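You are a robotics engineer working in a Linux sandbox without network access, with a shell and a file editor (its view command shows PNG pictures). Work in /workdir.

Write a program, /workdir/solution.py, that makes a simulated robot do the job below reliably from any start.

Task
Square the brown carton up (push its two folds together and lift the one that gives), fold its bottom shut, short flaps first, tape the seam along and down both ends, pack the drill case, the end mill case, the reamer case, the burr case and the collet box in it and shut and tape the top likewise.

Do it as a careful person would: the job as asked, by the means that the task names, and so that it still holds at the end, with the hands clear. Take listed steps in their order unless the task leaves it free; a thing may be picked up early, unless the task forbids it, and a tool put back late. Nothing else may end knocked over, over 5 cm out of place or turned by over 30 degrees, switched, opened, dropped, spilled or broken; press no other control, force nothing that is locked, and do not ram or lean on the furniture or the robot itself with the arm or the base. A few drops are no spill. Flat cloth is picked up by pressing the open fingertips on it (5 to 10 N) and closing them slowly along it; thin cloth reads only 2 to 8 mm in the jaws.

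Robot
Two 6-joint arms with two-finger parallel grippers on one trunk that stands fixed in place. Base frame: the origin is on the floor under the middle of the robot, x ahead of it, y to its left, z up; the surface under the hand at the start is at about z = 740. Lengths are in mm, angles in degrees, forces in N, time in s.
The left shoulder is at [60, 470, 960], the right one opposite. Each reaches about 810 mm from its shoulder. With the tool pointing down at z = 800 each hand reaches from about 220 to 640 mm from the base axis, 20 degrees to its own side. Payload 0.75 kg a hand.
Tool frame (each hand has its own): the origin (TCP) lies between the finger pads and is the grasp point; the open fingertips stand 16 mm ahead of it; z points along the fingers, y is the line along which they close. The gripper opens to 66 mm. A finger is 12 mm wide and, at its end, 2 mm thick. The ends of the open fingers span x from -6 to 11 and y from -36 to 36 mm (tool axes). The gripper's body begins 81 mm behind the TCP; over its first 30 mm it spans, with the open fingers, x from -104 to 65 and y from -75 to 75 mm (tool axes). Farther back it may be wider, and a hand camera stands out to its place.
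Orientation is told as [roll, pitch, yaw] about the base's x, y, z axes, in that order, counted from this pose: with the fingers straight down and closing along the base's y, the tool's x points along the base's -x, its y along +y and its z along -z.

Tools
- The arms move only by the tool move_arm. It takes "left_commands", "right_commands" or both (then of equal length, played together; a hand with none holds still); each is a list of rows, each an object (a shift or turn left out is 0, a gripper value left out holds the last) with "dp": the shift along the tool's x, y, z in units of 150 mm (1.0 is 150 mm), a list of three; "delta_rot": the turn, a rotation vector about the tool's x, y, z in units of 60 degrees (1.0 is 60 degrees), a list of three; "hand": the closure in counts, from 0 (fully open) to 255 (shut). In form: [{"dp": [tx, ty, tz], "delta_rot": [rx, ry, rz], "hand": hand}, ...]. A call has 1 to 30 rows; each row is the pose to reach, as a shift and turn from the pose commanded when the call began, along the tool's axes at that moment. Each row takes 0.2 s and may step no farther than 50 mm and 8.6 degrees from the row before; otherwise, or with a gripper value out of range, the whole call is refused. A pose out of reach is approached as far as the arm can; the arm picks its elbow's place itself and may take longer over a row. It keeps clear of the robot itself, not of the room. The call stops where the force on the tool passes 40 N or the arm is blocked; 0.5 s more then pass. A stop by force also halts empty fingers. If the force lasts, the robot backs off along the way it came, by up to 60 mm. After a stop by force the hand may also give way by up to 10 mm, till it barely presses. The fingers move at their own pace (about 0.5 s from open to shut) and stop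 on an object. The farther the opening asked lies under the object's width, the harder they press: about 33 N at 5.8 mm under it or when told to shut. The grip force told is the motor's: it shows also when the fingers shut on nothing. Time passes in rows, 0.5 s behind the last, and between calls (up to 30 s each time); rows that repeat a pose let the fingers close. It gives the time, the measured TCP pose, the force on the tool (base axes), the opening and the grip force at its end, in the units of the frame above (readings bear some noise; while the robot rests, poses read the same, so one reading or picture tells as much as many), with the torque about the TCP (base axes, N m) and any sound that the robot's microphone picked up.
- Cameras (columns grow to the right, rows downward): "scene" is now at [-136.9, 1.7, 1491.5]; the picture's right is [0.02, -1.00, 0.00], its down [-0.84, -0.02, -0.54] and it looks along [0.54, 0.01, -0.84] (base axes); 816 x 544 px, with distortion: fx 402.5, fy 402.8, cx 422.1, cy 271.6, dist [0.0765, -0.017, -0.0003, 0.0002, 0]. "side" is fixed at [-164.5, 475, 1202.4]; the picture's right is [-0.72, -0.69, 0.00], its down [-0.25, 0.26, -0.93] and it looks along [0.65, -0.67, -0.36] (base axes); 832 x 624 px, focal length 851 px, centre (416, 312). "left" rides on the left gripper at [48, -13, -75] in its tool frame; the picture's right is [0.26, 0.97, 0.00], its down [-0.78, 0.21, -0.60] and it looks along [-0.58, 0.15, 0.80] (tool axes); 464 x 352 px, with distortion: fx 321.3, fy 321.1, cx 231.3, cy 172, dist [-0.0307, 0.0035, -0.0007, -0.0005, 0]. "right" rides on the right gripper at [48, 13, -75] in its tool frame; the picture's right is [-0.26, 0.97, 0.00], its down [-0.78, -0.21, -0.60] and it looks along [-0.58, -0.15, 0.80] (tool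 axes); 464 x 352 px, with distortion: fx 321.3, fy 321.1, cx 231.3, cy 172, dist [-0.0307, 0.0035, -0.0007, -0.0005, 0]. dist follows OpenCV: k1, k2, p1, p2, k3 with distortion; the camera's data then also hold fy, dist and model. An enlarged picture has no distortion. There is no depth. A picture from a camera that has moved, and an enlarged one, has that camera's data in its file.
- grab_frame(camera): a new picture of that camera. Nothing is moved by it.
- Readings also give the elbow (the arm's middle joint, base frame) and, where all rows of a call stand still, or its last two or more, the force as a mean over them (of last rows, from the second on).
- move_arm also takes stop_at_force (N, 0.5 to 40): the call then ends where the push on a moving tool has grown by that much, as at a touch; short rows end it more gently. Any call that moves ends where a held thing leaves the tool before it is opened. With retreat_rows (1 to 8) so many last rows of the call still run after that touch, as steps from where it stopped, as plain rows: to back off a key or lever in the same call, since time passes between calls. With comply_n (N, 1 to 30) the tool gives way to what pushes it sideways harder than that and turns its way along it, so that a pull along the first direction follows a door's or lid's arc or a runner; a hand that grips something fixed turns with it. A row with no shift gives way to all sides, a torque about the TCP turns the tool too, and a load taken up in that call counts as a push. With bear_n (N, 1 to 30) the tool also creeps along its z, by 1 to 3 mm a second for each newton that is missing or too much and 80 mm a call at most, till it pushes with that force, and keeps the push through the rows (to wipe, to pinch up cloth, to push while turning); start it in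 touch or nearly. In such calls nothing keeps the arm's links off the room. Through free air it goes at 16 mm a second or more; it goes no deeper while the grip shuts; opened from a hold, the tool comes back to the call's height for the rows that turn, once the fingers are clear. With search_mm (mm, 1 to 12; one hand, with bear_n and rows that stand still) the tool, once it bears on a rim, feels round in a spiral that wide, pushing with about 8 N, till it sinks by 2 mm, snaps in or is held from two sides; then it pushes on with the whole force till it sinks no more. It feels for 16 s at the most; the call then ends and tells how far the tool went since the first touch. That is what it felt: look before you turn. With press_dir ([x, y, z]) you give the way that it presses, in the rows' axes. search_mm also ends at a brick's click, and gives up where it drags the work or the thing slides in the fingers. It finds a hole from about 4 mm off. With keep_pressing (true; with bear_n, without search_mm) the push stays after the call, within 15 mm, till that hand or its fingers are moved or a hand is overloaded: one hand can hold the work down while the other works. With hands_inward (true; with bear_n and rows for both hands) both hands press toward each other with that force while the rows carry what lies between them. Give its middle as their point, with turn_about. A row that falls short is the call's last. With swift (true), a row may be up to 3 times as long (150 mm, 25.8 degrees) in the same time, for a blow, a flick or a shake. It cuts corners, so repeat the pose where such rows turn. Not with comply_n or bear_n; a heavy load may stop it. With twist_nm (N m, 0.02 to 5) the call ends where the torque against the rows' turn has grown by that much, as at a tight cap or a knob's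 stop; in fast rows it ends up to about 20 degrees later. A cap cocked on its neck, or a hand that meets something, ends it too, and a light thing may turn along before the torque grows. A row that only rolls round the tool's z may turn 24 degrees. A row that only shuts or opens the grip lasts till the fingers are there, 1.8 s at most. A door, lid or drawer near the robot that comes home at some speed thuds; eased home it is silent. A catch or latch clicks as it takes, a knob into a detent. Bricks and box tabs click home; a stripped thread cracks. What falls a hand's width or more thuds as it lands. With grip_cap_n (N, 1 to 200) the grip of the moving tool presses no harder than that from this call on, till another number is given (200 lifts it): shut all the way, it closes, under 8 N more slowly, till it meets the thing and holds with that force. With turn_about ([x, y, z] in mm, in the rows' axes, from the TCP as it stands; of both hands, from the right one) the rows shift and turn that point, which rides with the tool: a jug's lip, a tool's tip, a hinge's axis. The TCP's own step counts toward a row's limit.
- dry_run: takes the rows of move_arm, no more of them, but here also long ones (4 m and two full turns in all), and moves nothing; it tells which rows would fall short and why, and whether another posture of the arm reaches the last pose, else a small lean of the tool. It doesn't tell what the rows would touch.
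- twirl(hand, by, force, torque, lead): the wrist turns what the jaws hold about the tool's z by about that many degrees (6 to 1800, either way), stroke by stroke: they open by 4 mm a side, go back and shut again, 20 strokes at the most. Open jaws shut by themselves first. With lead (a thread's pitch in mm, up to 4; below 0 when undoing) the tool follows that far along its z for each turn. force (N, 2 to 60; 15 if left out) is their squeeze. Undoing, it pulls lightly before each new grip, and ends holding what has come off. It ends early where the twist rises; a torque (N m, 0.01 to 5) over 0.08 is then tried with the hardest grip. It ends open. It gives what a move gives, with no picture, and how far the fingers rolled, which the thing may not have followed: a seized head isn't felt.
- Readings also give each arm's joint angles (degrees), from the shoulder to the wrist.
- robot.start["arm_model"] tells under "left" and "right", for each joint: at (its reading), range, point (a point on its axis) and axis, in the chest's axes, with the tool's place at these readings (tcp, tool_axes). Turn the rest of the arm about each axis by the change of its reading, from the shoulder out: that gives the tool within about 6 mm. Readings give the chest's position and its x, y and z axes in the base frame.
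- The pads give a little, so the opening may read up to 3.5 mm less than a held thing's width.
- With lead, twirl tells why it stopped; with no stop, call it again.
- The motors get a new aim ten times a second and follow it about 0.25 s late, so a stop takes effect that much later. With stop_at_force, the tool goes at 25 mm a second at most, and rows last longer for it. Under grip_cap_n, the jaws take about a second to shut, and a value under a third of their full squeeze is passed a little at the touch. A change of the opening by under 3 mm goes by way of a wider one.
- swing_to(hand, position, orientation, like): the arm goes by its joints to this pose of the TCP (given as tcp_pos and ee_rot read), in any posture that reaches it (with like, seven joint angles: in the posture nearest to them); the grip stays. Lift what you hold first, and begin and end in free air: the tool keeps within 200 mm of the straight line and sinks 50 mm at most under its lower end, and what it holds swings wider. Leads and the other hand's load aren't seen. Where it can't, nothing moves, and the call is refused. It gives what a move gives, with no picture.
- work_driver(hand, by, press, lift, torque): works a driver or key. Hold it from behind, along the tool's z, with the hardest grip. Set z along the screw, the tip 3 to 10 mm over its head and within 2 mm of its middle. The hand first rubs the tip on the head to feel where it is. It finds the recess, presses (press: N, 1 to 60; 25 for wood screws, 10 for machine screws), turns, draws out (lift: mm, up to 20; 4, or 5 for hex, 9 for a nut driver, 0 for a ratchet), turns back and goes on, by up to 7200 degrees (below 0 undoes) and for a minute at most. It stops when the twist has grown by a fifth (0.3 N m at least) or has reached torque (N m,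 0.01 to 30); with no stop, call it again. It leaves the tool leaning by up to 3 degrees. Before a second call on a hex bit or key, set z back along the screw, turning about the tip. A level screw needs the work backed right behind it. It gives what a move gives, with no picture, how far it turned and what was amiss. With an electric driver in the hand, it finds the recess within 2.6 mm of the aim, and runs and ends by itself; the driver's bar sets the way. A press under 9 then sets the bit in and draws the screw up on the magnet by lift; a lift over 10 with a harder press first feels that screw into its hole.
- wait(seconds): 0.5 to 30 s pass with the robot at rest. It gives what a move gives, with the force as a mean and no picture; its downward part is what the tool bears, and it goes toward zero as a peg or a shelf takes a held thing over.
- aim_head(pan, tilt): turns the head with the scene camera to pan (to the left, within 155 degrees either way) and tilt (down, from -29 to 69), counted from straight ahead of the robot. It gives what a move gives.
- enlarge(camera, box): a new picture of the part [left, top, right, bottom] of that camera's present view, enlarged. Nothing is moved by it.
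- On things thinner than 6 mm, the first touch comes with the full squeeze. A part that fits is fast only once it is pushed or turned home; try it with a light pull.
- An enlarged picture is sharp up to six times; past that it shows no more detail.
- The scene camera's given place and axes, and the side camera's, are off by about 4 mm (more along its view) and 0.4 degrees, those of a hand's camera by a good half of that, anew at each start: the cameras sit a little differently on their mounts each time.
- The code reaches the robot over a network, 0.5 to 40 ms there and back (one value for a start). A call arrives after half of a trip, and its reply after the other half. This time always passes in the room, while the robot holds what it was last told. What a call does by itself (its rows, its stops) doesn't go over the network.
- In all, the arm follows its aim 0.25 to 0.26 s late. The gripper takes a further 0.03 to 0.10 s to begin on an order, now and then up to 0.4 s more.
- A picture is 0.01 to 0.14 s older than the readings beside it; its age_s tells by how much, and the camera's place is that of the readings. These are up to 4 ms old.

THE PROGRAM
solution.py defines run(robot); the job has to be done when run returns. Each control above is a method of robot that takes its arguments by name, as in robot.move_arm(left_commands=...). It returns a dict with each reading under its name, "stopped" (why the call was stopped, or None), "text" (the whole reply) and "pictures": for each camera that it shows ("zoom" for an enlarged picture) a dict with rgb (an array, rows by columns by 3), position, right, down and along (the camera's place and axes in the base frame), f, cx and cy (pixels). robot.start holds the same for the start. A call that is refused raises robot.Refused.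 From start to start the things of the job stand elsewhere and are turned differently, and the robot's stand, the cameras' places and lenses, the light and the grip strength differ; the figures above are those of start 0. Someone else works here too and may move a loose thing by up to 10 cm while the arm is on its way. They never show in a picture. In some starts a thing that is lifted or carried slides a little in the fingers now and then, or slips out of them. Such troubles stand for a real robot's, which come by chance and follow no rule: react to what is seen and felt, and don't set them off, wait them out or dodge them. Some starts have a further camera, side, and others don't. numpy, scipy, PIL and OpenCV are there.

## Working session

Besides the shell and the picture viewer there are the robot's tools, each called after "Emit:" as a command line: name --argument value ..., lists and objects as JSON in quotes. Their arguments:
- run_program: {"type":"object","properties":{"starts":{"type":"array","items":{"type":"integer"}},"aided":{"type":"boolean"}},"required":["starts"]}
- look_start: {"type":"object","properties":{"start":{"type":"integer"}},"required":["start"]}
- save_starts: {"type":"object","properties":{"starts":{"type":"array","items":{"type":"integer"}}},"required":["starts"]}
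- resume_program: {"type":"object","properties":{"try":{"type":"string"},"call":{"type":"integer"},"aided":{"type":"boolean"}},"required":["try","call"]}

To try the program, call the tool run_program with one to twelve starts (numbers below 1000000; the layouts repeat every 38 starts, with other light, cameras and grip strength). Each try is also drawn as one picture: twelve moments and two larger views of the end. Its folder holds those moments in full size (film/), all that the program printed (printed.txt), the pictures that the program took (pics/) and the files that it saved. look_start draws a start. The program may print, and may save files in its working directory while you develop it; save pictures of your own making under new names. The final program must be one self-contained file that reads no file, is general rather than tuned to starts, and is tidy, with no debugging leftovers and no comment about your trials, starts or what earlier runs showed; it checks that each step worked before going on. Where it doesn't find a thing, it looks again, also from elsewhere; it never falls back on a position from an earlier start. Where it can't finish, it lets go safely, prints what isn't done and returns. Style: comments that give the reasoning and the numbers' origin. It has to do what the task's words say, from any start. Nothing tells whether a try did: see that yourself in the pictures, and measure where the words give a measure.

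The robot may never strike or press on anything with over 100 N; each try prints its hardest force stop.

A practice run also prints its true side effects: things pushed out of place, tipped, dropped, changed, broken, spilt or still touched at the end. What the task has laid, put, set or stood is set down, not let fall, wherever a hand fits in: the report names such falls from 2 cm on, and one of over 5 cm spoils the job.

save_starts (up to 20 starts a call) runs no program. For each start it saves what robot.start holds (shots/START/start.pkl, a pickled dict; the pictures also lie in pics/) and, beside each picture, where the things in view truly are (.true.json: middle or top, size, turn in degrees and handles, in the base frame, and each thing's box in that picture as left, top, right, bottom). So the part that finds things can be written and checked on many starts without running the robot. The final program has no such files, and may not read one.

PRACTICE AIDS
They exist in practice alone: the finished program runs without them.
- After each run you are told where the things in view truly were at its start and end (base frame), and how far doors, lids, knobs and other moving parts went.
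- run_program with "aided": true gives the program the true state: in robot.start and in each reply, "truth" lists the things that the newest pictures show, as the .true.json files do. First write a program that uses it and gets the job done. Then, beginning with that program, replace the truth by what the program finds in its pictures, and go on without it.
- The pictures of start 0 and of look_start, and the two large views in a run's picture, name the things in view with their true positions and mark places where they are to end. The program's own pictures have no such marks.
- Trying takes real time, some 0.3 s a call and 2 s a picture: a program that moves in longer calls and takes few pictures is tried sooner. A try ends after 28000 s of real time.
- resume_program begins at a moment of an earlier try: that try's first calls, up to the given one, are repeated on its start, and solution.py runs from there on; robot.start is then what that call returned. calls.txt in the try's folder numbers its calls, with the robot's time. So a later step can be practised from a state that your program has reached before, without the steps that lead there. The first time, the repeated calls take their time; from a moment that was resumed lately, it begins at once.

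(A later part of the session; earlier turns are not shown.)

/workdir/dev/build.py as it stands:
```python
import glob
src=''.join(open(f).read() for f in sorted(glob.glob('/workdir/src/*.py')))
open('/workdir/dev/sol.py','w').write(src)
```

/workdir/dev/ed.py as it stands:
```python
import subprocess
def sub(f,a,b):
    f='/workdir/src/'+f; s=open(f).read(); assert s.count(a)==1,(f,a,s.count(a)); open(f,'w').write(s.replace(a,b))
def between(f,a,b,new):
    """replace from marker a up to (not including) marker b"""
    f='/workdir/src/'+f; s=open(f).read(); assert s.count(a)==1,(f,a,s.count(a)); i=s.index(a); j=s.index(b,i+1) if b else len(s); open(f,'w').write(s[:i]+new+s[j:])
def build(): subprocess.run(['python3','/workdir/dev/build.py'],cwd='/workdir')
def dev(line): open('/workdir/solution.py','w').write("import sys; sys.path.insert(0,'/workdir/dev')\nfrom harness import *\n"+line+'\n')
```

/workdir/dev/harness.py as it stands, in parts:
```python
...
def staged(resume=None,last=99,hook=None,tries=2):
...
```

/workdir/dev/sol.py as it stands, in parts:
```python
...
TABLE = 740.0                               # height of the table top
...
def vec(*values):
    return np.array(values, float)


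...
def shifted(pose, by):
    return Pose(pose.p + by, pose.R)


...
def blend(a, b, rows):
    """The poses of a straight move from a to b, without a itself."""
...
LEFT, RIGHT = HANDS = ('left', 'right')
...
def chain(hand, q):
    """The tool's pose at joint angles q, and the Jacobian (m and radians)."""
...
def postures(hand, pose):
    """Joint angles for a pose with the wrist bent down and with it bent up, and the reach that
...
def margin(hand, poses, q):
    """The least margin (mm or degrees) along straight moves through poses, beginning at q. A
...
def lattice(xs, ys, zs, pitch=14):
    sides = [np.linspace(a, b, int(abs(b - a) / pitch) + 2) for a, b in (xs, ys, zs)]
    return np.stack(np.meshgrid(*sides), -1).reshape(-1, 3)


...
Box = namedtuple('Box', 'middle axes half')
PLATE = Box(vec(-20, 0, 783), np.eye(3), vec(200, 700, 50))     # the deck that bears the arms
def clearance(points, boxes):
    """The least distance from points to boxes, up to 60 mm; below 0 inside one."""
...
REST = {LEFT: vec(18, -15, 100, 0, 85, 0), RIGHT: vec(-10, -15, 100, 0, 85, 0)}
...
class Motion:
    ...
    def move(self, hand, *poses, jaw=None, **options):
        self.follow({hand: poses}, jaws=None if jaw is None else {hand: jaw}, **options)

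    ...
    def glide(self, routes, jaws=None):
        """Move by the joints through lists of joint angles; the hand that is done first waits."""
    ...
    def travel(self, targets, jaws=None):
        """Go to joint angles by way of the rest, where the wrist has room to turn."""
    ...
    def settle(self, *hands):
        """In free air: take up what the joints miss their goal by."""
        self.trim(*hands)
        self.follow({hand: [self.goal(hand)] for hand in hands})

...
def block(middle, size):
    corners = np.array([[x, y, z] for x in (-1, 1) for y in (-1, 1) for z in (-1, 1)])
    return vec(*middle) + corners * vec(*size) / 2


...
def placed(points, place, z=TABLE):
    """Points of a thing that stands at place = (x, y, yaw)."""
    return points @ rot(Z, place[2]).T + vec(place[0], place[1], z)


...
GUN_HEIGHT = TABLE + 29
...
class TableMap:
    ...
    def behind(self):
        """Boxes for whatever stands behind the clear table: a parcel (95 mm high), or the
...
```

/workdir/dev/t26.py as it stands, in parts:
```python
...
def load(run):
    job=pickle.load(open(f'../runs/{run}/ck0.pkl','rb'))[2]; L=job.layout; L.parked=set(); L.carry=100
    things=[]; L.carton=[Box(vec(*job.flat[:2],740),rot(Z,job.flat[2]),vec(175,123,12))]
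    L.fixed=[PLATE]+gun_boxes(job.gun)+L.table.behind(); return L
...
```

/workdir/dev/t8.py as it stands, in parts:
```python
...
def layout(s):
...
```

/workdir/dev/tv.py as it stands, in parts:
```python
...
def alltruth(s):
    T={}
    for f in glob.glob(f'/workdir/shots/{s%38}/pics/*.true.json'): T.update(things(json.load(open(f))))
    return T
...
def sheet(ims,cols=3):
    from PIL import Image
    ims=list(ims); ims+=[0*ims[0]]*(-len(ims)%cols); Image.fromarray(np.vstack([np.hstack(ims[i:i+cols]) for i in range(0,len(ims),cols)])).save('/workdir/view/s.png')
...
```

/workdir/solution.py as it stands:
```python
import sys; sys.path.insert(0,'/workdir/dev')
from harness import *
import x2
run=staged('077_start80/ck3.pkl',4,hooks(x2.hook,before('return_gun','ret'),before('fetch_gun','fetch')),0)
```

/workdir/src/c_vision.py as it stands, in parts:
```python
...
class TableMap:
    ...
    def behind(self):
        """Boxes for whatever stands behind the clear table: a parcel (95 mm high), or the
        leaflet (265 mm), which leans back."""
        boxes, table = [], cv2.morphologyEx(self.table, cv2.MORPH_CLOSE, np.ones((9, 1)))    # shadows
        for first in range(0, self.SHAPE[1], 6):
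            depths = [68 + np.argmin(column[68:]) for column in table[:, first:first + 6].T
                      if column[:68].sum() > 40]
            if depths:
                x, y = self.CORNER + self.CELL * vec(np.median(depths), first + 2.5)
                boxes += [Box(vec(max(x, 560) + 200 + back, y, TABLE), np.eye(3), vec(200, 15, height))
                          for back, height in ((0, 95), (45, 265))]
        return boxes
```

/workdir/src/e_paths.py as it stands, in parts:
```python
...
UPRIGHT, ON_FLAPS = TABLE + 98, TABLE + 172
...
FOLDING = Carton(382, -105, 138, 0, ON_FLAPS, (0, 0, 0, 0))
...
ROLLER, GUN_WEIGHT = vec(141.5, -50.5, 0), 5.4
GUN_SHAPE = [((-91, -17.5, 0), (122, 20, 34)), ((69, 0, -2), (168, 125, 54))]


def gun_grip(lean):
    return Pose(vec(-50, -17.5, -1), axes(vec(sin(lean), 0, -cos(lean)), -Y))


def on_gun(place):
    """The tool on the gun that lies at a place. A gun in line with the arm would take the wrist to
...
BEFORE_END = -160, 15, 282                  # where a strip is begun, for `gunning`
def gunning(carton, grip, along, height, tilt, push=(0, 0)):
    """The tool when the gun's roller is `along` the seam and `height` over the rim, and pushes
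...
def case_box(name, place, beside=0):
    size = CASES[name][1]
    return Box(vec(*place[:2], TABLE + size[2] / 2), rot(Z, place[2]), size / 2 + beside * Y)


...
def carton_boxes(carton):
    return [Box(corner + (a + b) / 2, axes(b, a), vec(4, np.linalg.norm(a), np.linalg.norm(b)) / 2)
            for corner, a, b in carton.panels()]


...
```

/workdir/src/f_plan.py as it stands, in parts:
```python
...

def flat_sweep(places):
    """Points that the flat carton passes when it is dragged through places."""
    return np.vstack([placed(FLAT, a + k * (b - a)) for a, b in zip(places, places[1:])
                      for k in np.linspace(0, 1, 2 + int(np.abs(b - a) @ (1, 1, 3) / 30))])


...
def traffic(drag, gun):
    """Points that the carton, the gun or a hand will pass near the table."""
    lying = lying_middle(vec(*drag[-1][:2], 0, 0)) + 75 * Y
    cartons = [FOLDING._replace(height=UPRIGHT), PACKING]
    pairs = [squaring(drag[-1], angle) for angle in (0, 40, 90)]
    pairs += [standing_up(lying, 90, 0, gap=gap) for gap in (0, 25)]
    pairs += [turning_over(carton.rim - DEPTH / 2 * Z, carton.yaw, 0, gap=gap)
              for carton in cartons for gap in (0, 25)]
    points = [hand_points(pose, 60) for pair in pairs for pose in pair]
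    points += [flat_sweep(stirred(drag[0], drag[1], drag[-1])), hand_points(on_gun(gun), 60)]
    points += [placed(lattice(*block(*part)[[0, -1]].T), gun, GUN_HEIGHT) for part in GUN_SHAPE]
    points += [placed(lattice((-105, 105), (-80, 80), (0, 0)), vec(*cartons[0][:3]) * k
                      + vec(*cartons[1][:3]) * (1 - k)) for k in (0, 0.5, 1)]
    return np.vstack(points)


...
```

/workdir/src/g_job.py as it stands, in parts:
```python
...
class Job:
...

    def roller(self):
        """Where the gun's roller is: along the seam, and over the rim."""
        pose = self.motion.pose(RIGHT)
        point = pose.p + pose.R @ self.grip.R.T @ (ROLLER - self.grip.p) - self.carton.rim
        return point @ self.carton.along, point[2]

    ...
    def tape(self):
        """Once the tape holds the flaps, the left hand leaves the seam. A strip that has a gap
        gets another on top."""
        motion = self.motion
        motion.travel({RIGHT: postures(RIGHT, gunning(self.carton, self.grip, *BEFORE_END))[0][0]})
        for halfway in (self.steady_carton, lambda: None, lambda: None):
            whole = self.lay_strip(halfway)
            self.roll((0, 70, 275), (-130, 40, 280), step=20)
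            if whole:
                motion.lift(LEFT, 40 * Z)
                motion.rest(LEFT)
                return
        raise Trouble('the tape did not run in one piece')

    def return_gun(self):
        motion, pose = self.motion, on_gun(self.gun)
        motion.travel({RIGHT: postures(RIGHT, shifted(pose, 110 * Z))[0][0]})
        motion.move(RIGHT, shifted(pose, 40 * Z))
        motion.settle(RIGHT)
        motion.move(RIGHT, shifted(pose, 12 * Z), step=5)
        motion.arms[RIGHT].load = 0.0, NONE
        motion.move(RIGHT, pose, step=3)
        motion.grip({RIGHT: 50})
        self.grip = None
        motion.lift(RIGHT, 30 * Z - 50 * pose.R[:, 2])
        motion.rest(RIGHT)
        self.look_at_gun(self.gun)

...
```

```bash
cd /workdir/dev; python3 - <<'EOF'
from ed import *
sub('f_plan.py','''def flat_sweep(places):''','''def gun_route(start, end, grip, obstacles):
    """Joint angles that carry the gun low and directly: the arm draws back towards its rest on
    the way only as far as gives the gun 20 mm of room."""
    def room(route):
        poses = [chain(RIGHT, a + k * (b - a))[0] for a, b in zip([start] + route, route) for k in (0.33, 0.66, 1)]
        return min(20, *(clearance(pose.p + (GUN_POINTS - grip.p) @ grip.R @ pose.R.T, obstacles)
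                         for pose in poses[:-1]))

    ways = np.linspace(start, end, 5)[1:-1]
    return max(([q + share * (REST[RIGHT] - q) * (0, 1, 1, 0, 0, 0) for q in ways] + [end]
                for share in (0, 0.1, 0.2, 0.3, 0.45, 0.7, 1)), key=room)


def flat_sweep(places):''')
sub('e_paths.py','''GUN_SHAPE = [((-91, -17.5, 0), (122, 20, 34)), ((69, 0, -2), (168, 125, 54))]
''','''GUN_SHAPE = [((-91, -17.5, 0), (122, 20, 34)), ((69, 0, -2), (168, 125, 54))]
GUN_POINTS = np.vstack([lattice(*block(*part)[[0, -1]].T) for part in GUN_SHAPE])
''')
sub('f_plan.py','''    points += [placed(lattice(*block(*part)[[0, -1]].T), gun, GUN_HEIGHT) for part in GUN_SHAPE]
''','''    points += [placed(GUN_POINTS, gun, GUN_HEIGHT)]
''')
sub('g_job.py','''    def roller(self):''','''    def carry_gun(self, pose):
        motion, arm, end = self.motion, self.motion.arms[RIGHT], postures(RIGHT, pose)[0][0]
        if arm.guessed or arm.q[4] < 0:
            return motion.travel({RIGHT: end})
        table = Box(vec(0, 0, TABLE), np.eye(3), vec(2000, 2000, 25))
        cases = [case_box(name, place) for name, place in self.layout.cases.items()]
        obstacles = [table, PLATE] + cases + self.layout.table.behind() + carton_boxes(self.carton)
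        motion.glide({RIGHT: gun_route(arm.q, end, self.grip, obstacles)})

    def roller(self):''')
sub('g_job.py','''        motion.travel({RIGHT: postures(RIGHT, gunning(self.carton, self.grip, *BEFORE_END))[0][0]})
''','''        self.carry_gun(gunning(self.carton, self.grip, *BEFORE_END))
''')
sub('g_job.py','''        motion.travel({RIGHT: postures(RIGHT, shifted(pose, 110 * Z))[0][0]})
        motion.move(RIGHT, shifted(pose, 40 * Z))
        motion.settle(RIGHT)
        motion.move(RIGHT, shifted(pose, 12 * Z), step=5)''','''        self.carry_gun(shifted(pose, 110 * Z))
        motion.move(RIGHT, shifted(pose, 40 * Z))
        motion.settle(RIGHT)
        motion.move(RIGHT, shifted(pose, 12 * Z), step=5)''')
build()
EOF
cat > t31.py <<'EOF'
from tv import *
grip=gun_grip(53)
def pts(q):
    P=chain(RIGHT,q)[0]; return P.p+(GUN_POINTS-grip.p)@grip.R@P.R.T
for run in sorted(glob.glob('../runs/07[2-7]*/ck0.pkl')):
  job=pickle.load(open(run,'rb'))[2]
  if not hasattr(job.layout,'table'): continue
  for H in (ON_FLAPS,UPRIGHT):
    c=FOLDING._replace(height=H,flaps=(90,)*4); qb=postures(RIGHT,gunning(c,grip,*BEFORE_END))[0][0]
    qa=postures(RIGHT,shifted(on_gun(job.gun),110*Z))[0][0]
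    B=job.layout.table.behind(); obs=[Box(vec(0,0,TABLE),np.eye(3),vec(2000,2000,25)),PLATE]+B+carton_boxes(c)
    t=time.time(); r=gun_route(qa,qb,grip,obs); t=time.time()-t
    G=[pts(a+k*(b-a)) for a,b in zip([qa]+r,r) for k in (0,.5)]
    print(run[8:19],job.gun.round(),'low',[int(g[:,2].min()-740) for g in G],'behind',int(min(clearance(g,B) for g in G)),'all',int(min(clearance(g,obs) for g in G)),'%.1fs'%t)
EOF
python3 t31.py; python3 t26.py
```

```text
072_start39 [ 455. -519.   25.] low [85, 99, 103, 99, 94, 93, 101, 120] behind 45 all 24 0.7s
072_start39 [ 455. -519.   25.] low [85, 99, 104, 88, 73, 64, 63, 65] behind 45 all 32 0.8s
072_start40 [ 496. -439.   -2.] low [85, 298, 512, 482, 377, 268, 194, 171] behind -11 all -11 0.6s
072_start40 [ 496. -439.   -2.] low [85, 296, 510, 486, 394, 292, 220, 142] behind -11 all -11 0.6s
072_start45 [ 524. -518.   26.] low [85, 100, 104, 100, 95, 94, 102, 121] behind -14 all -14 0.6s
072_start45 [ 524. -518.   26.] low [85, 101, 108, 91, 76, 66, 65, 66] behind -14 all -14 0.6s
072_start61 [ 523. -657.   -7.] low [85, 156, 206, 193, 175, 157, 148, 144] behind -14 all -14 0.6s
072_start61 [ 523. -657.   -7.] low [85, 186, 272, 243, 206, 175, 152, 110] behind -14 all -14 0.6s
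075_start53 [ 375. -640.    7.] low [85, 95, 96, 91, 87, 87, 97, 118] behind 45 all 45 0.7s
075_start53 [ 375. -640.    7.] low [85, 93, 95, 79, 66, 58, 59, 64] behind 42 all 33 0.7s
075_start54 [ 438. -568.   -2.] low [85, 283, 494, 459, 382, 304, 242, 200] behind -8 all -8 0.7s
075_start54 [ 438. -568.   -2.] low [85, 280, 496, 465, 390, 317, 261, 170] behind -8 all -8 0.7s
075_start66 [ 385. -730.   11.] low [85, 201, 330, 287, 250, 220, 198, 184] behind 16 all 16 0.8s
075_start66 [ 385. -730.   11.] low [85, 200, 336, 296, 263, 234, 214, 154] behind 16 all 16 0.6s
075_start69 [ 383. -685.   10.] low [85, 89, 86, 81, 77, 80, 92, 116] behind 60 all 52 0.7s
075_start69 [ 383. -685.   10.] low [85, 88, 86, 71, 58, 52, 55, 62] behind 60 all 27 0.6s
077_start53 [ 375. -639.    7.] low [85, 95, 95, 91, 87, 87, 97, 118] behind 51 all 47 0.7s
077_start53 [ 375. -639.    7.] low [85, 93, 94, 79, 66, 58, 59, 64] behind 47 all 33 0.6s
077_start69 [ 383. -684.   10.] low [85, 89, 86, 81, 77, 80, 92, 116] behind 60 all 52 0.7s
077_start69 [ 383. -684.   10.] low [85, 88, 86, 71, 58, 52, 56, 62] behind 60 all 27 0.5s
077_start80 [ 419. -651.   34.] low [85, 80, 73, 66, 64, 70, 86, 113] behind 60 all 39 0.6s
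077_start80 [ 419. -651.   34.] low [85, 80, 74, 59, 48, 44, 50, 59] behind 60 all 19 0.6s
077_start86 [ 456. -534.  -11.] low [85, 211, 325, 329, 300, 253, 207, 171] behind -6 all -6 0.6s
077_start86 [ 456. -534.  -11.] low [85, 245, 407, 392, 347, 280, 224, 146] behind 14 all 14 0.7s
075_start53 {} cL>590,190 eL>500,160 bL>425,175 rR>575,-715 dR>470,-760 15s
075_start54 {'burr case': (639, 117, -94)} eL>485,265 dL>410,265 rL>335,250 DRAW bl lean 30 [-53.8  30.2] bL>590,295 24s
075_start66 {} eL>560,160 bL>305,190 cL>485,190 dR>485,-580 rR>290,-670 [end mill case:-0] 26s
075_start69 {} cL>470,190 eL>290,190 dR>290,-625 bR>590,-610 rR>560,-760 29s
072_start45 {'burr case': (609, -13, -42)} rL>575,205 DRAW br lean 44 [-45.9 -41.2] bL>440,310 8s
072_start45 {'burr case': (650, 0, 90)} rL>575,205 [burr case:-251] 5s
072_start45 {'burr case': (635, 0, 90)} rL>575,205 DRAW br lean 48 [-27.9 -56.2] DRAW br lean 30 [-50.2 -35.4] bR>560,-655 11s
072_start39 {} eL>575,250 cL>590,145 bL>500,265 dL>425,250 rR>575,-655 15s
072_start61 {} bL>575,205 eL>500,205 dL>425,205 cL>575,130 rR>395,-760 19s
```

```bash
cd /workdir/dev; python3 - <<'EOF'
from tv import *
from PIL import Image
ims=[]
for s in (2,7,23,16,10,28):
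    im=Image.open(f'/workdir/shots/{s}/pics/000_scene.png').convert('RGB').crop((380,0,816,330)); ims.append(np.array(im))
    T=alltruth(s); print(s,[(k,v.get('centre') or v.get('top'),v.get('size'),v.get('yaw')) for k,v in T.items() if 'carton' not in k and 'case' not in k and 'collet' not in k])
sheet(ims)
EOF
```

```text
2 []
7 [('blue tape gun', [534.0, -526.0, 769.0], [307.0, 125.0, 58.0], 25.0)]
23 []
16 []
10 []
28 [('leaflet', [750.0, -301.0, 873.0], [420.0, 193.0, 265.0], -90.0)]
```

View /workdir/view/s.png

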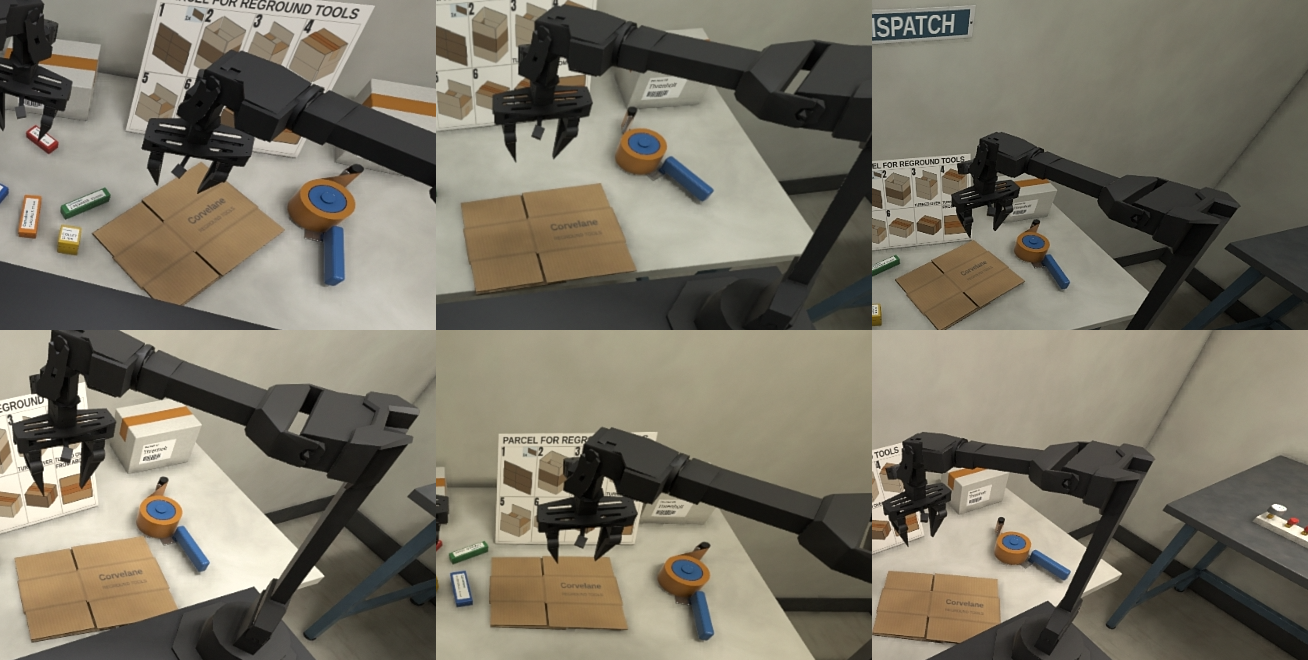

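```bash
cd /workdir/dev; python3 - <<'EOF'
from tv import *
ims=[]
for run in ('072_start40','072_start45','072_start61','075_start54','077_start86','075_start66'):
    ck=pickle.load(open(f'../runs/{run}/ck0.pkl','rb')); job=ck[2]; T=ck[3]
    print(run,job.gun.round(),[(k,v.get('centre'),v.get('size'),v.get('yaw')) for k,v in T.items() if 'parcel' in k or 'leaflet' in k])
    t=job.layout.table; im=np.dstack([t.table*200]*3).astype(np.uint8); im=cv2.resize(im,None,fx=3,fy=3,interpolation=cv2.INTER_NEAREST)
    px=lambda p:np.int32((np.array(p)[...,:2]-t.CORNER)/5*3)[...,::-1]
    for b in t.behind()[::2]: p=px(b.middle-200*X); cv2.line(im,(int(p[0])-9,int(p[1])),(int(p[0])+9,int(p[1])),(255,0,0),2)
    for part in GUN_SHAPE: cv2.polylines(im,[cv2.convexHull(np.ascontiguousarray(px(placed(block(*part),job.gun))))],True,(0,0,255),1)
    ims.append(im[::-1,:450][:,::-1])
sheet(ims)
EOF
```

```text
072_start40 [ 496. -439.   -2.] []
072_start45 [ 524. -518.   26.] []
072_start61 [ 523. -657.   -7.] []
075_start54 [ 438. -568.   -2.] [('leaflet', [686.0, -234.0, 873.0], [420.0, 193.0, 265.0], -87.0)]
077_start86 [ 456. -534.  -11.] []
075_start66 [ 385. -730.   11.] [('leaflet', [750.0, -301.0, 873.0], [420.0, 193.0, 265.0], -90.0)]
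```

View /workdir/view/s.png

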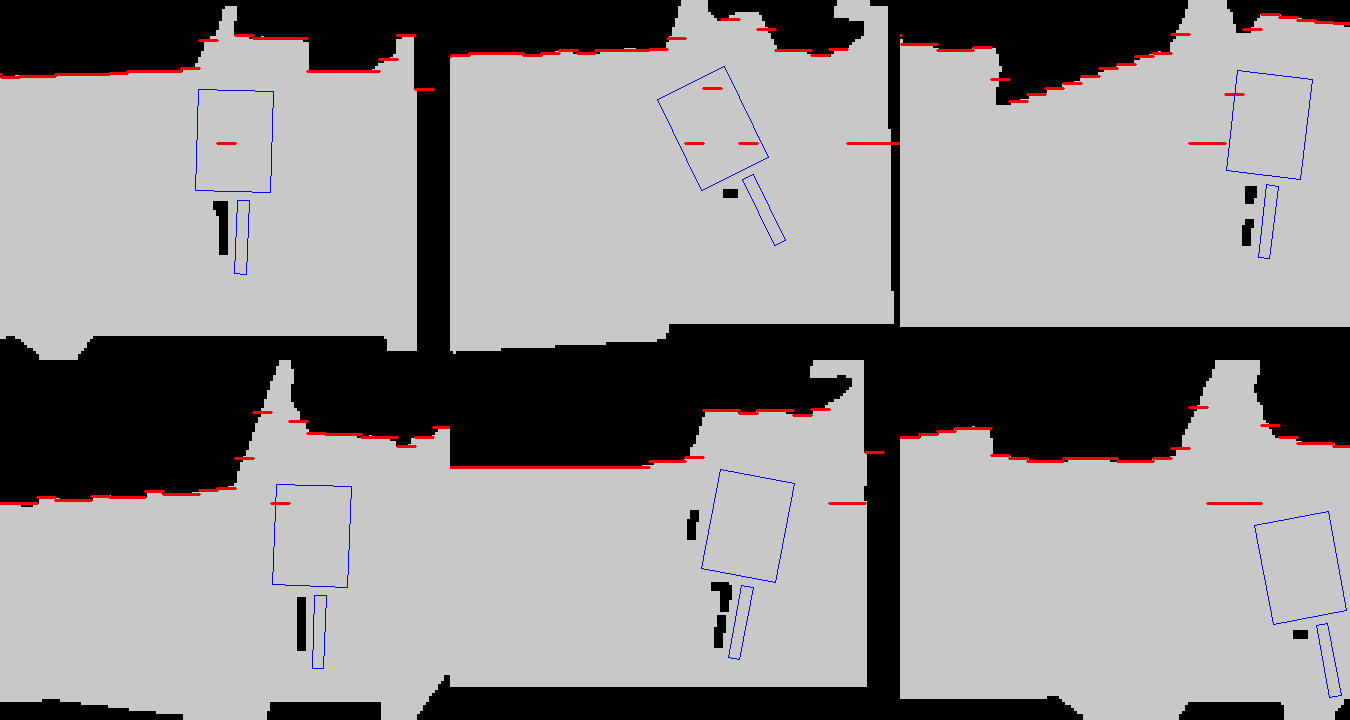

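```bash
cd /workdir/dev; python3 - <<'EOF'
from ed import *
sub('c_vision.py','''68 + np.argmin(column[68:]) for column in''','''68 + np.argmin(np.r_[column[68:], 0]) for column in''')
build()
dev("run=staged(None,99,None,2)")
EOF
python3 t31.py
```

```text
072_start39 [ 455. -519.   25.] low [85, 99, 103, 99, 94, 93, 101, 120] behind 45 all 24 0.7s
072_start39 [ 455. -519.   25.] low [85, 99, 104, 88, 73, 64, 63, 65] behind 45 all 32 0.6s
072_start40 [ 496. -439.   -2.] low [85, 220, 331, 313, 240, 173, 135, 135] behind 13 all 13 0.4s
072_start40 [ 496. -439.   -2.] low [85, 250, 403, 380, 295, 213, 161, 111] behind 30 all 30 0.5s
072_start45 [ 524. -518.   26.] low [85, 100, 104, 100, 95, 94, 102, 121] behind 41 all 23 0.5s
072_start45 [ 524. -518.   26.] low [85, 101, 108, 91, 76, 66, 65, 66] behind 47 all 32 0.5s
072_start61 [ 523. -657.   -7.] low [85, 195, 287, 268, 233, 202, 181, 161] behind 33 all 33 0.6s
072_start61 [ 523. -657.   -7.] low [85, 186, 272, 243, 206, 175, 152, 110] behind 21 all 21 0.4s
075_start53 [ 375. -640.    7.] low [85, 95, 96, 91, 87, 87, 97, 118] behind 45 all 45 0.5s
075_start53 [ 375. -640.    7.] low [85, 93, 95, 79, 66, 58, 59, 64] behind 42 all 33 0.7s
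075_start54 [ 438. -568.   -2.] low [85, 283, 494, 459, 382, 304, 242, 200] behind 51 all 51 0.4s
075_start54 [ 438. -568.   -2.] low [85, 280, 496, 465, 390, 317, 261, 170] behind 34 all 34 0.6s
075_start66 [ 385. -730.   11.] low [85, 86, 82, 76, 74, 77, 90, 115] behind 50 all 49 0.5s
075_start66 [ 385. -730.   11.] low [85, 86, 84, 68, 56, 51, 54, 61] behind 47 all 26 0.5s
075_start69 [ 383. -685.   10.] low [85, 89, 86, 81, 77, 80, 92, 116] behind 60 all 52 0.6s
075_start69 [ 383. -685.   10.] low [85, 88, 86, 71, 58, 52, 55, 62] behind 60 all 27 0.6s
077_start53 [ 375. -639.    7.] low [85, 95, 95, 91, 87, 87, 97, 118] behind 51 all 47 0.7s
077_start53 [ 375. -639.    7.] low [85, 93, 94, 79, 66, 58, 59, 64] behind 47 all 33 0.6s
077_start69 [ 383. -684.   10.] low [85, 89, 86, 81, 77, 80, 92, 116] behind 60 all 52 0.6s
077_start69 [ 383. -684.   10.] low [85, 88, 86, 71, 58, 52, 56, 62] behind 60 all 27 0.4s
077_start80 [ 419. -651.   34.] low [85, 80, 73, 66, 64, 70, 86, 113] behind 60 all 39 0.5s
077_start80 [ 419. -651.   34.] low [85, 80, 74, 59, 48, 44, 50, 59] behind 60 all 19 0.5s
077_start86 [ 456. -534.  -11.] low [85, 211, 325, 329, 300, 253, 207, 171] behind -6 all -6 0.4s
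077_start86 [ 456. -534.  -11.] low [85, 245, 407, 392, 347, 280, 224, 146] behind 14 all 14 0.5s
```

```bash
cd /workdir/dev; cat > t32.py <<'EOF'
from tv import *
grip=gun_grip(53)
def pts(P): return P.p+(GUN_POINTS-grip.p)@grip.R@P.R.T
for run in sorted(glob.glob('../runs/07[2-7]*/ck0.pkl')):
  job=pickle.load(open(run,'rb'))[2]
  if not hasattr(job.layout,'table'): continue
  for H in (ON_FLAPS,UPRIGHT):
    c=FOLDING._replace(height=H,flaps=(90,)*4); b=gunning(c,grip,*BEFORE_END)
    a=shifted(on_gun(job.gun),110*Z); qa=postures(RIGHT,a)[0][0]
    B=job.layout.table.behind(); obs=[Box(vec(0,0,TABLE),np.eye(3),vec(2000,2000,25)),PLATE]+B+carton_boxes(c)
    P=[a]+blend(a,b,8); G=[pts(p) for p in P]
    print(run[8:19],job.gun.round(),'low',[int(g[:,2].min()-740) for g in G],'behind',int(min(clearance(g,B) for g in G)),'cart',int(min(clearance(g,carton_boxes(c)) for g in G[:-1])),'margin %d'%margin(RIGHT,[a,b],qa),'q5',[int(postures(RIGHT,p)[0][0][4]) for p in P[:5]],'q4',[int(postures(RIGHT,p)[0][0][3]) for p in P[:5]])
EOF
python3 t32.py
```

```text
072_start39 [ 455. -519.   25.] low [85, 84, 78, 73, 72, 80, 100, 133, 152] behind 25 cart 60 margin -320 q5 [38, 31, 32, 39, 49] q4 [78, 63, 40, 26, 21]
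072_start39 [ 455. -519.   25.] low [85, 75, 60, 45, 35, 34, 45, 68, 78] behind 4 cart 60 margin -320 q5 [38, 30, 29, 34, 43] q4 [78, 66, 45, 29, 23]
072_start40 [ 496. -439.   -2.] low [85, 79, 72, 68, 69, 80, 101, 133, 152] behind 31 cart 60 margin 1 q5 [12, 16, 30, 44, 55] q4 [-133, -46, -20, -7, 1]
072_start40 [ 496. -439.   -2.] low [85, 70, 54, 40, 32, 34, 46, 68, 78] behind 30 cart 60 margin 4 q5 [12, 15, 27, 39, 48] q4 [-133, -51, -22, -8, 1]
072_start45 [ 524. -518.   26.] low [85, 84, 79, 73, 72, 80, 100, 133, 152] behind 35 cart 60 margin -321 q5 [36, 31, 33, 41, 51] q4 [75, 59, 38, 26, 21]
072_start45 [ 524. -518.   26.] low [85, 75, 60, 45, 35, 34, 45, 68, 78] behind 11 cart 60 margin -321 q5 [36, 30, 30, 36, 44] q4 [75, 62, 42, 29, 23]
072_start61 [ 523. -657.   -7.] low [85, 79, 72, 68, 69, 80, 101, 133, 152] behind 43 cart 60 margin -316 q5 [19, 16, 29, 44, 57] q4 [91, 34, 7, 4, 7]
072_start61 [ 523. -657.   -7.] low [85, 70, 53, 40, 32, 34, 46, 68, 78] behind 27 cart 60 margin -315 q5 [19, 14, 25, 39, 50] q4 [91, 38, 8, 5, 8]
075_start53 [ 375. -640.    7.] low [85, 81, 74, 69, 70, 80, 100, 133, 152] behind 22 cart 60 margin -318 q5 [42, 32, 32, 41, 52] q4 [74, 60, 32, 17, 14]
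075_start53 [ 375. -640.    7.] low [85, 71, 56, 41, 33, 33, 45, 69, 78] behind 0 cart 60 margin -317 q5 [42, 31, 28, 36, 45] q4 [74, 63, 37, 20, 16]
075_start54 [ 438. -568.   -2.] low [85, 80, 73, 68, 70, 80, 101, 133, 152] behind -1 cart 60 margin -314 q5 [21, 11, 25, 40, 53] q4 [109, 41, 4, 3, 7]
075_start54 [ 438. -568.   -2.] low [85, 70, 54, 40, 33, 34, 45, 68, 78] behind -14 cart 60 margin -311 q5 [21, 10, 21, 35, 46] q4 [109, 49, 5, 3, 7]
075_start66 [ 385. -730.   11.] low [85, 81, 75, 70, 70, 80, 100, 133, 152] behind 31 cart 60 margin -319 q5 [51, 43, 40, 46, 54] q4 [62, 55, 40, 25, 19]
075_start66 [ 385. -730.   11.] low [85, 72, 56, 42, 33, 33, 45, 68, 78] behind 12 cart 60 margin -320 q5 [51, 42, 37, 41, 48] q4 [62, 57, 43, 28, 21]
075_start69 [ 383. -685.   10.] low [85, 81, 75, 70, 70, 80, 100, 133, 152] behind 43 cart 60 margin -319 q5 [48, 39, 37, 43, 53] q4 [67, 58, 38, 23, 18]
075_start69 [ 383. -685.   10.] low [85, 72, 56, 42, 33, 33, 45, 68, 78] behind 24 cart 60 margin -319 q5 [48, 38, 34, 38, 46] q4 [67, 60, 42, 26, 20]
077_start53 [ 375. -639.    7.] low [85, 81, 74, 69, 70, 80, 100, 133, 152] behind 23 cart 60 margin -318 q5 [43, 32, 32, 41, 52] q4 [74, 60, 33, 17, 14]
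077_start53 [ 375. -639.    7.] low [85, 72, 56, 42, 33, 33, 45, 69, 78] behind 0 cart 60 margin -317 q5 [43, 31, 29, 36, 45] q4 [74, 63, 37, 20, 16]
077_start69 [ 383. -684.   10.] low [85, 81, 75, 70, 70, 80, 100, 133, 152] behind 41 cart 60 margin -319 q5 [48, 39, 37, 43, 53] q4 [67, 58, 38, 23, 18]
077_start69 [ 383. -684.   10.] low [85, 72, 56, 42, 33, 33, 45, 68, 78] behind 25 cart 60 margin -319 q5 [48, 38, 34, 38, 46] q4 [67, 60, 42, 26, 20]
077_start80 [ 419. -651.   34.] low [85, 86, 81, 75, 74, 81, 100, 133, 152] behind 22 cart 60 margin -321 q5 [61, 54, 50, 50, 54] q4 [55, 53, 47, 38, 31]
077_start80 [ 419. -651.   34.] low [85, 77, 63, 48, 37, 35, 45, 68, 78] behind -3 cart 60 margin -321 q5 [61, 53, 48, 46, 48] q4 [55, 54, 49, 41, 34]
077_start86 [ 456. -534.  -11.] low [85, 79, 73, 68, 70, 80, 101, 133, 152] behind 10 cart 60 margin -296 q5 [15, 8, 26, 41, 53] q4 [131, 9, -4, 0, 5]
077_start86 [ 456. -534.  -11.] low [85, 70, 54, 40, 33, 34, 46, 68, 78] behind -8 cart 60 margin -282 q5 [15, 6, 22, 35, 46] q4 [131, 12, -5, 0, 5]
```

```bash
cd /workdir/dev; python3 - <<'EOF'
from ed import *
between('f_plan.py','def gun_route(','def flat_sweep(','''def gun_route(start, end, grip, obstacles):
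    """Joint angles that carry the gun directly and as low as gives it 20 mm of room; shoulder and
    elbow bend away from the even glide for that."""
    def score(route):
        poses = [chain(RIGHT, a + k * (b - a))[0] for a, b in zip([start] + route, route) for k in (0.5, 1)]
        guns = [pose.p + (GUN_POINTS - grip.p) @ grip.R @ pose.R.T for pose in poses[:-1]]
        return min(20, *(clearance(gun, obstacles) for gun in guns)) - 0.04 * np.mean(guns, (0, 1))[2]

    ways = np.linspace(start, end, 5)[1:-1]
    return max(([q + k * vec(0, shoulder, elbow, 0, 0, 0) for q, k in zip(ways, (1, 1, 0.6))] + [end]
                for shoulder in range(0, -25, -4) for elbow in range(-6, 25, 6)), key=score)


''')
build()
EOF
python3 t31.py
```

```text
072_start39 [ 455. -519.   25.] low [85, 99, 103, 99, 94, 93, 101, 120] behind 45 all 24 2.9s
072_start39 [ 455. -519.   25.] low [85, 94, 92, 81, 69, 60, 57, 62] behind 57 all 24 2.4s
072_start40 [ 496. -439.   -2.] low [85, 104, 96, 98, 74, 52, 48, 88] behind 35 all 23 2.4s
072_start40 [ 496. -439.   -2.] low [85, 144, 167, 150, 113, 71, 46, 53] behind 35 all 21 2.2s
072_start45 [ 524. -518.   26.] low [85, 100, 104, 100, 95, 94, 102, 121] behind 41 all 23 2.3s
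072_start45 [ 524. -518.   26.] low [85, 98, 100, 87, 75, 63, 60, 63] behind 60 all 21 2.3s
072_start61 [ 523. -657.   -7.] low [85, 111, 121, 124, 119, 113, 114, 126] behind 24 all 23 2.6s
072_start61 [ 523. -657.   -7.] low [85, 86, 73, 68, 57, 50, 47, 56] behind 60 all 20 2.3s
075_start53 [ 375. -640.    7.] low [85, 82, 72, 68, 61, 64, 76, 106] behind 51 all 34 2.6s
075_start53 [ 375. -640.    7.] low [85, 83, 70, 59, 49, 45, 48, 58] behind 60 all 20 2.3s
075_start54 [ 438. -568.   -2.] low [85, 154, 194, 207, 203, 188, 174, 158] behind 27 all 25 2.5s
075_start54 [ 438. -568.   -2.] low [85, 122, 136, 133, 122, 106, 93, 82] behind 24 all 24 2.5s
075_start66 [ 385. -730.   11.] low [85, 80, 71, 63, 55, 56, 69, 101] behind 60 all 30 2.2s
075_start66 [ 385. -730.   11.] low [85, 88, 79, 64, 52, 45, 46, 57] behind 60 all 20 2.2s
075_start69 [ 383. -685.   10.] low [85, 79, 69, 62, 55, 57, 70, 102] behind 60 all 23 2.6s
075_start69 [ 383. -685.   10.] low [85, 86, 79, 65, 54, 47, 48, 58] behind 60 all 22 2.3s
077_start53 [ 375. -639.    7.] low [85, 82, 72, 67, 61, 63, 76, 106] behind 55 all 34 2.6s
077_start53 [ 375. -639.    7.] low [85, 83, 70, 59, 49, 45, 48, 58] behind 60 all 20 2.5s
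077_start69 [ 383. -684.   10.] low [85, 79, 69, 62, 55, 57, 70, 102] behind 60 all 23 2.5s
077_start69 [ 383. -684.   10.] low [85, 86, 79, 65, 54, 47, 48, 58] behind 60 all 22 2.2s
077_start80 [ 419. -651.   34.] low [85, 76, 64, 54, 47, 51, 67, 101] behind 60 all 22 2.4s
077_start80 [ 419. -651.   34.] low [85, 85, 80, 64, 53, 46, 47, 57] behind 60 all 21 2.2s
077_start86 [ 456. -534.  -11.] low [85, 159, 207, 237, 232, 207, 181, 157] behind 31 all 26 2.4s
077_start86 [ 456. -534.  -11.] low [85, 128, 151, 152, 139, 117, 96, 79] behind 31 all 28 2.1s
```

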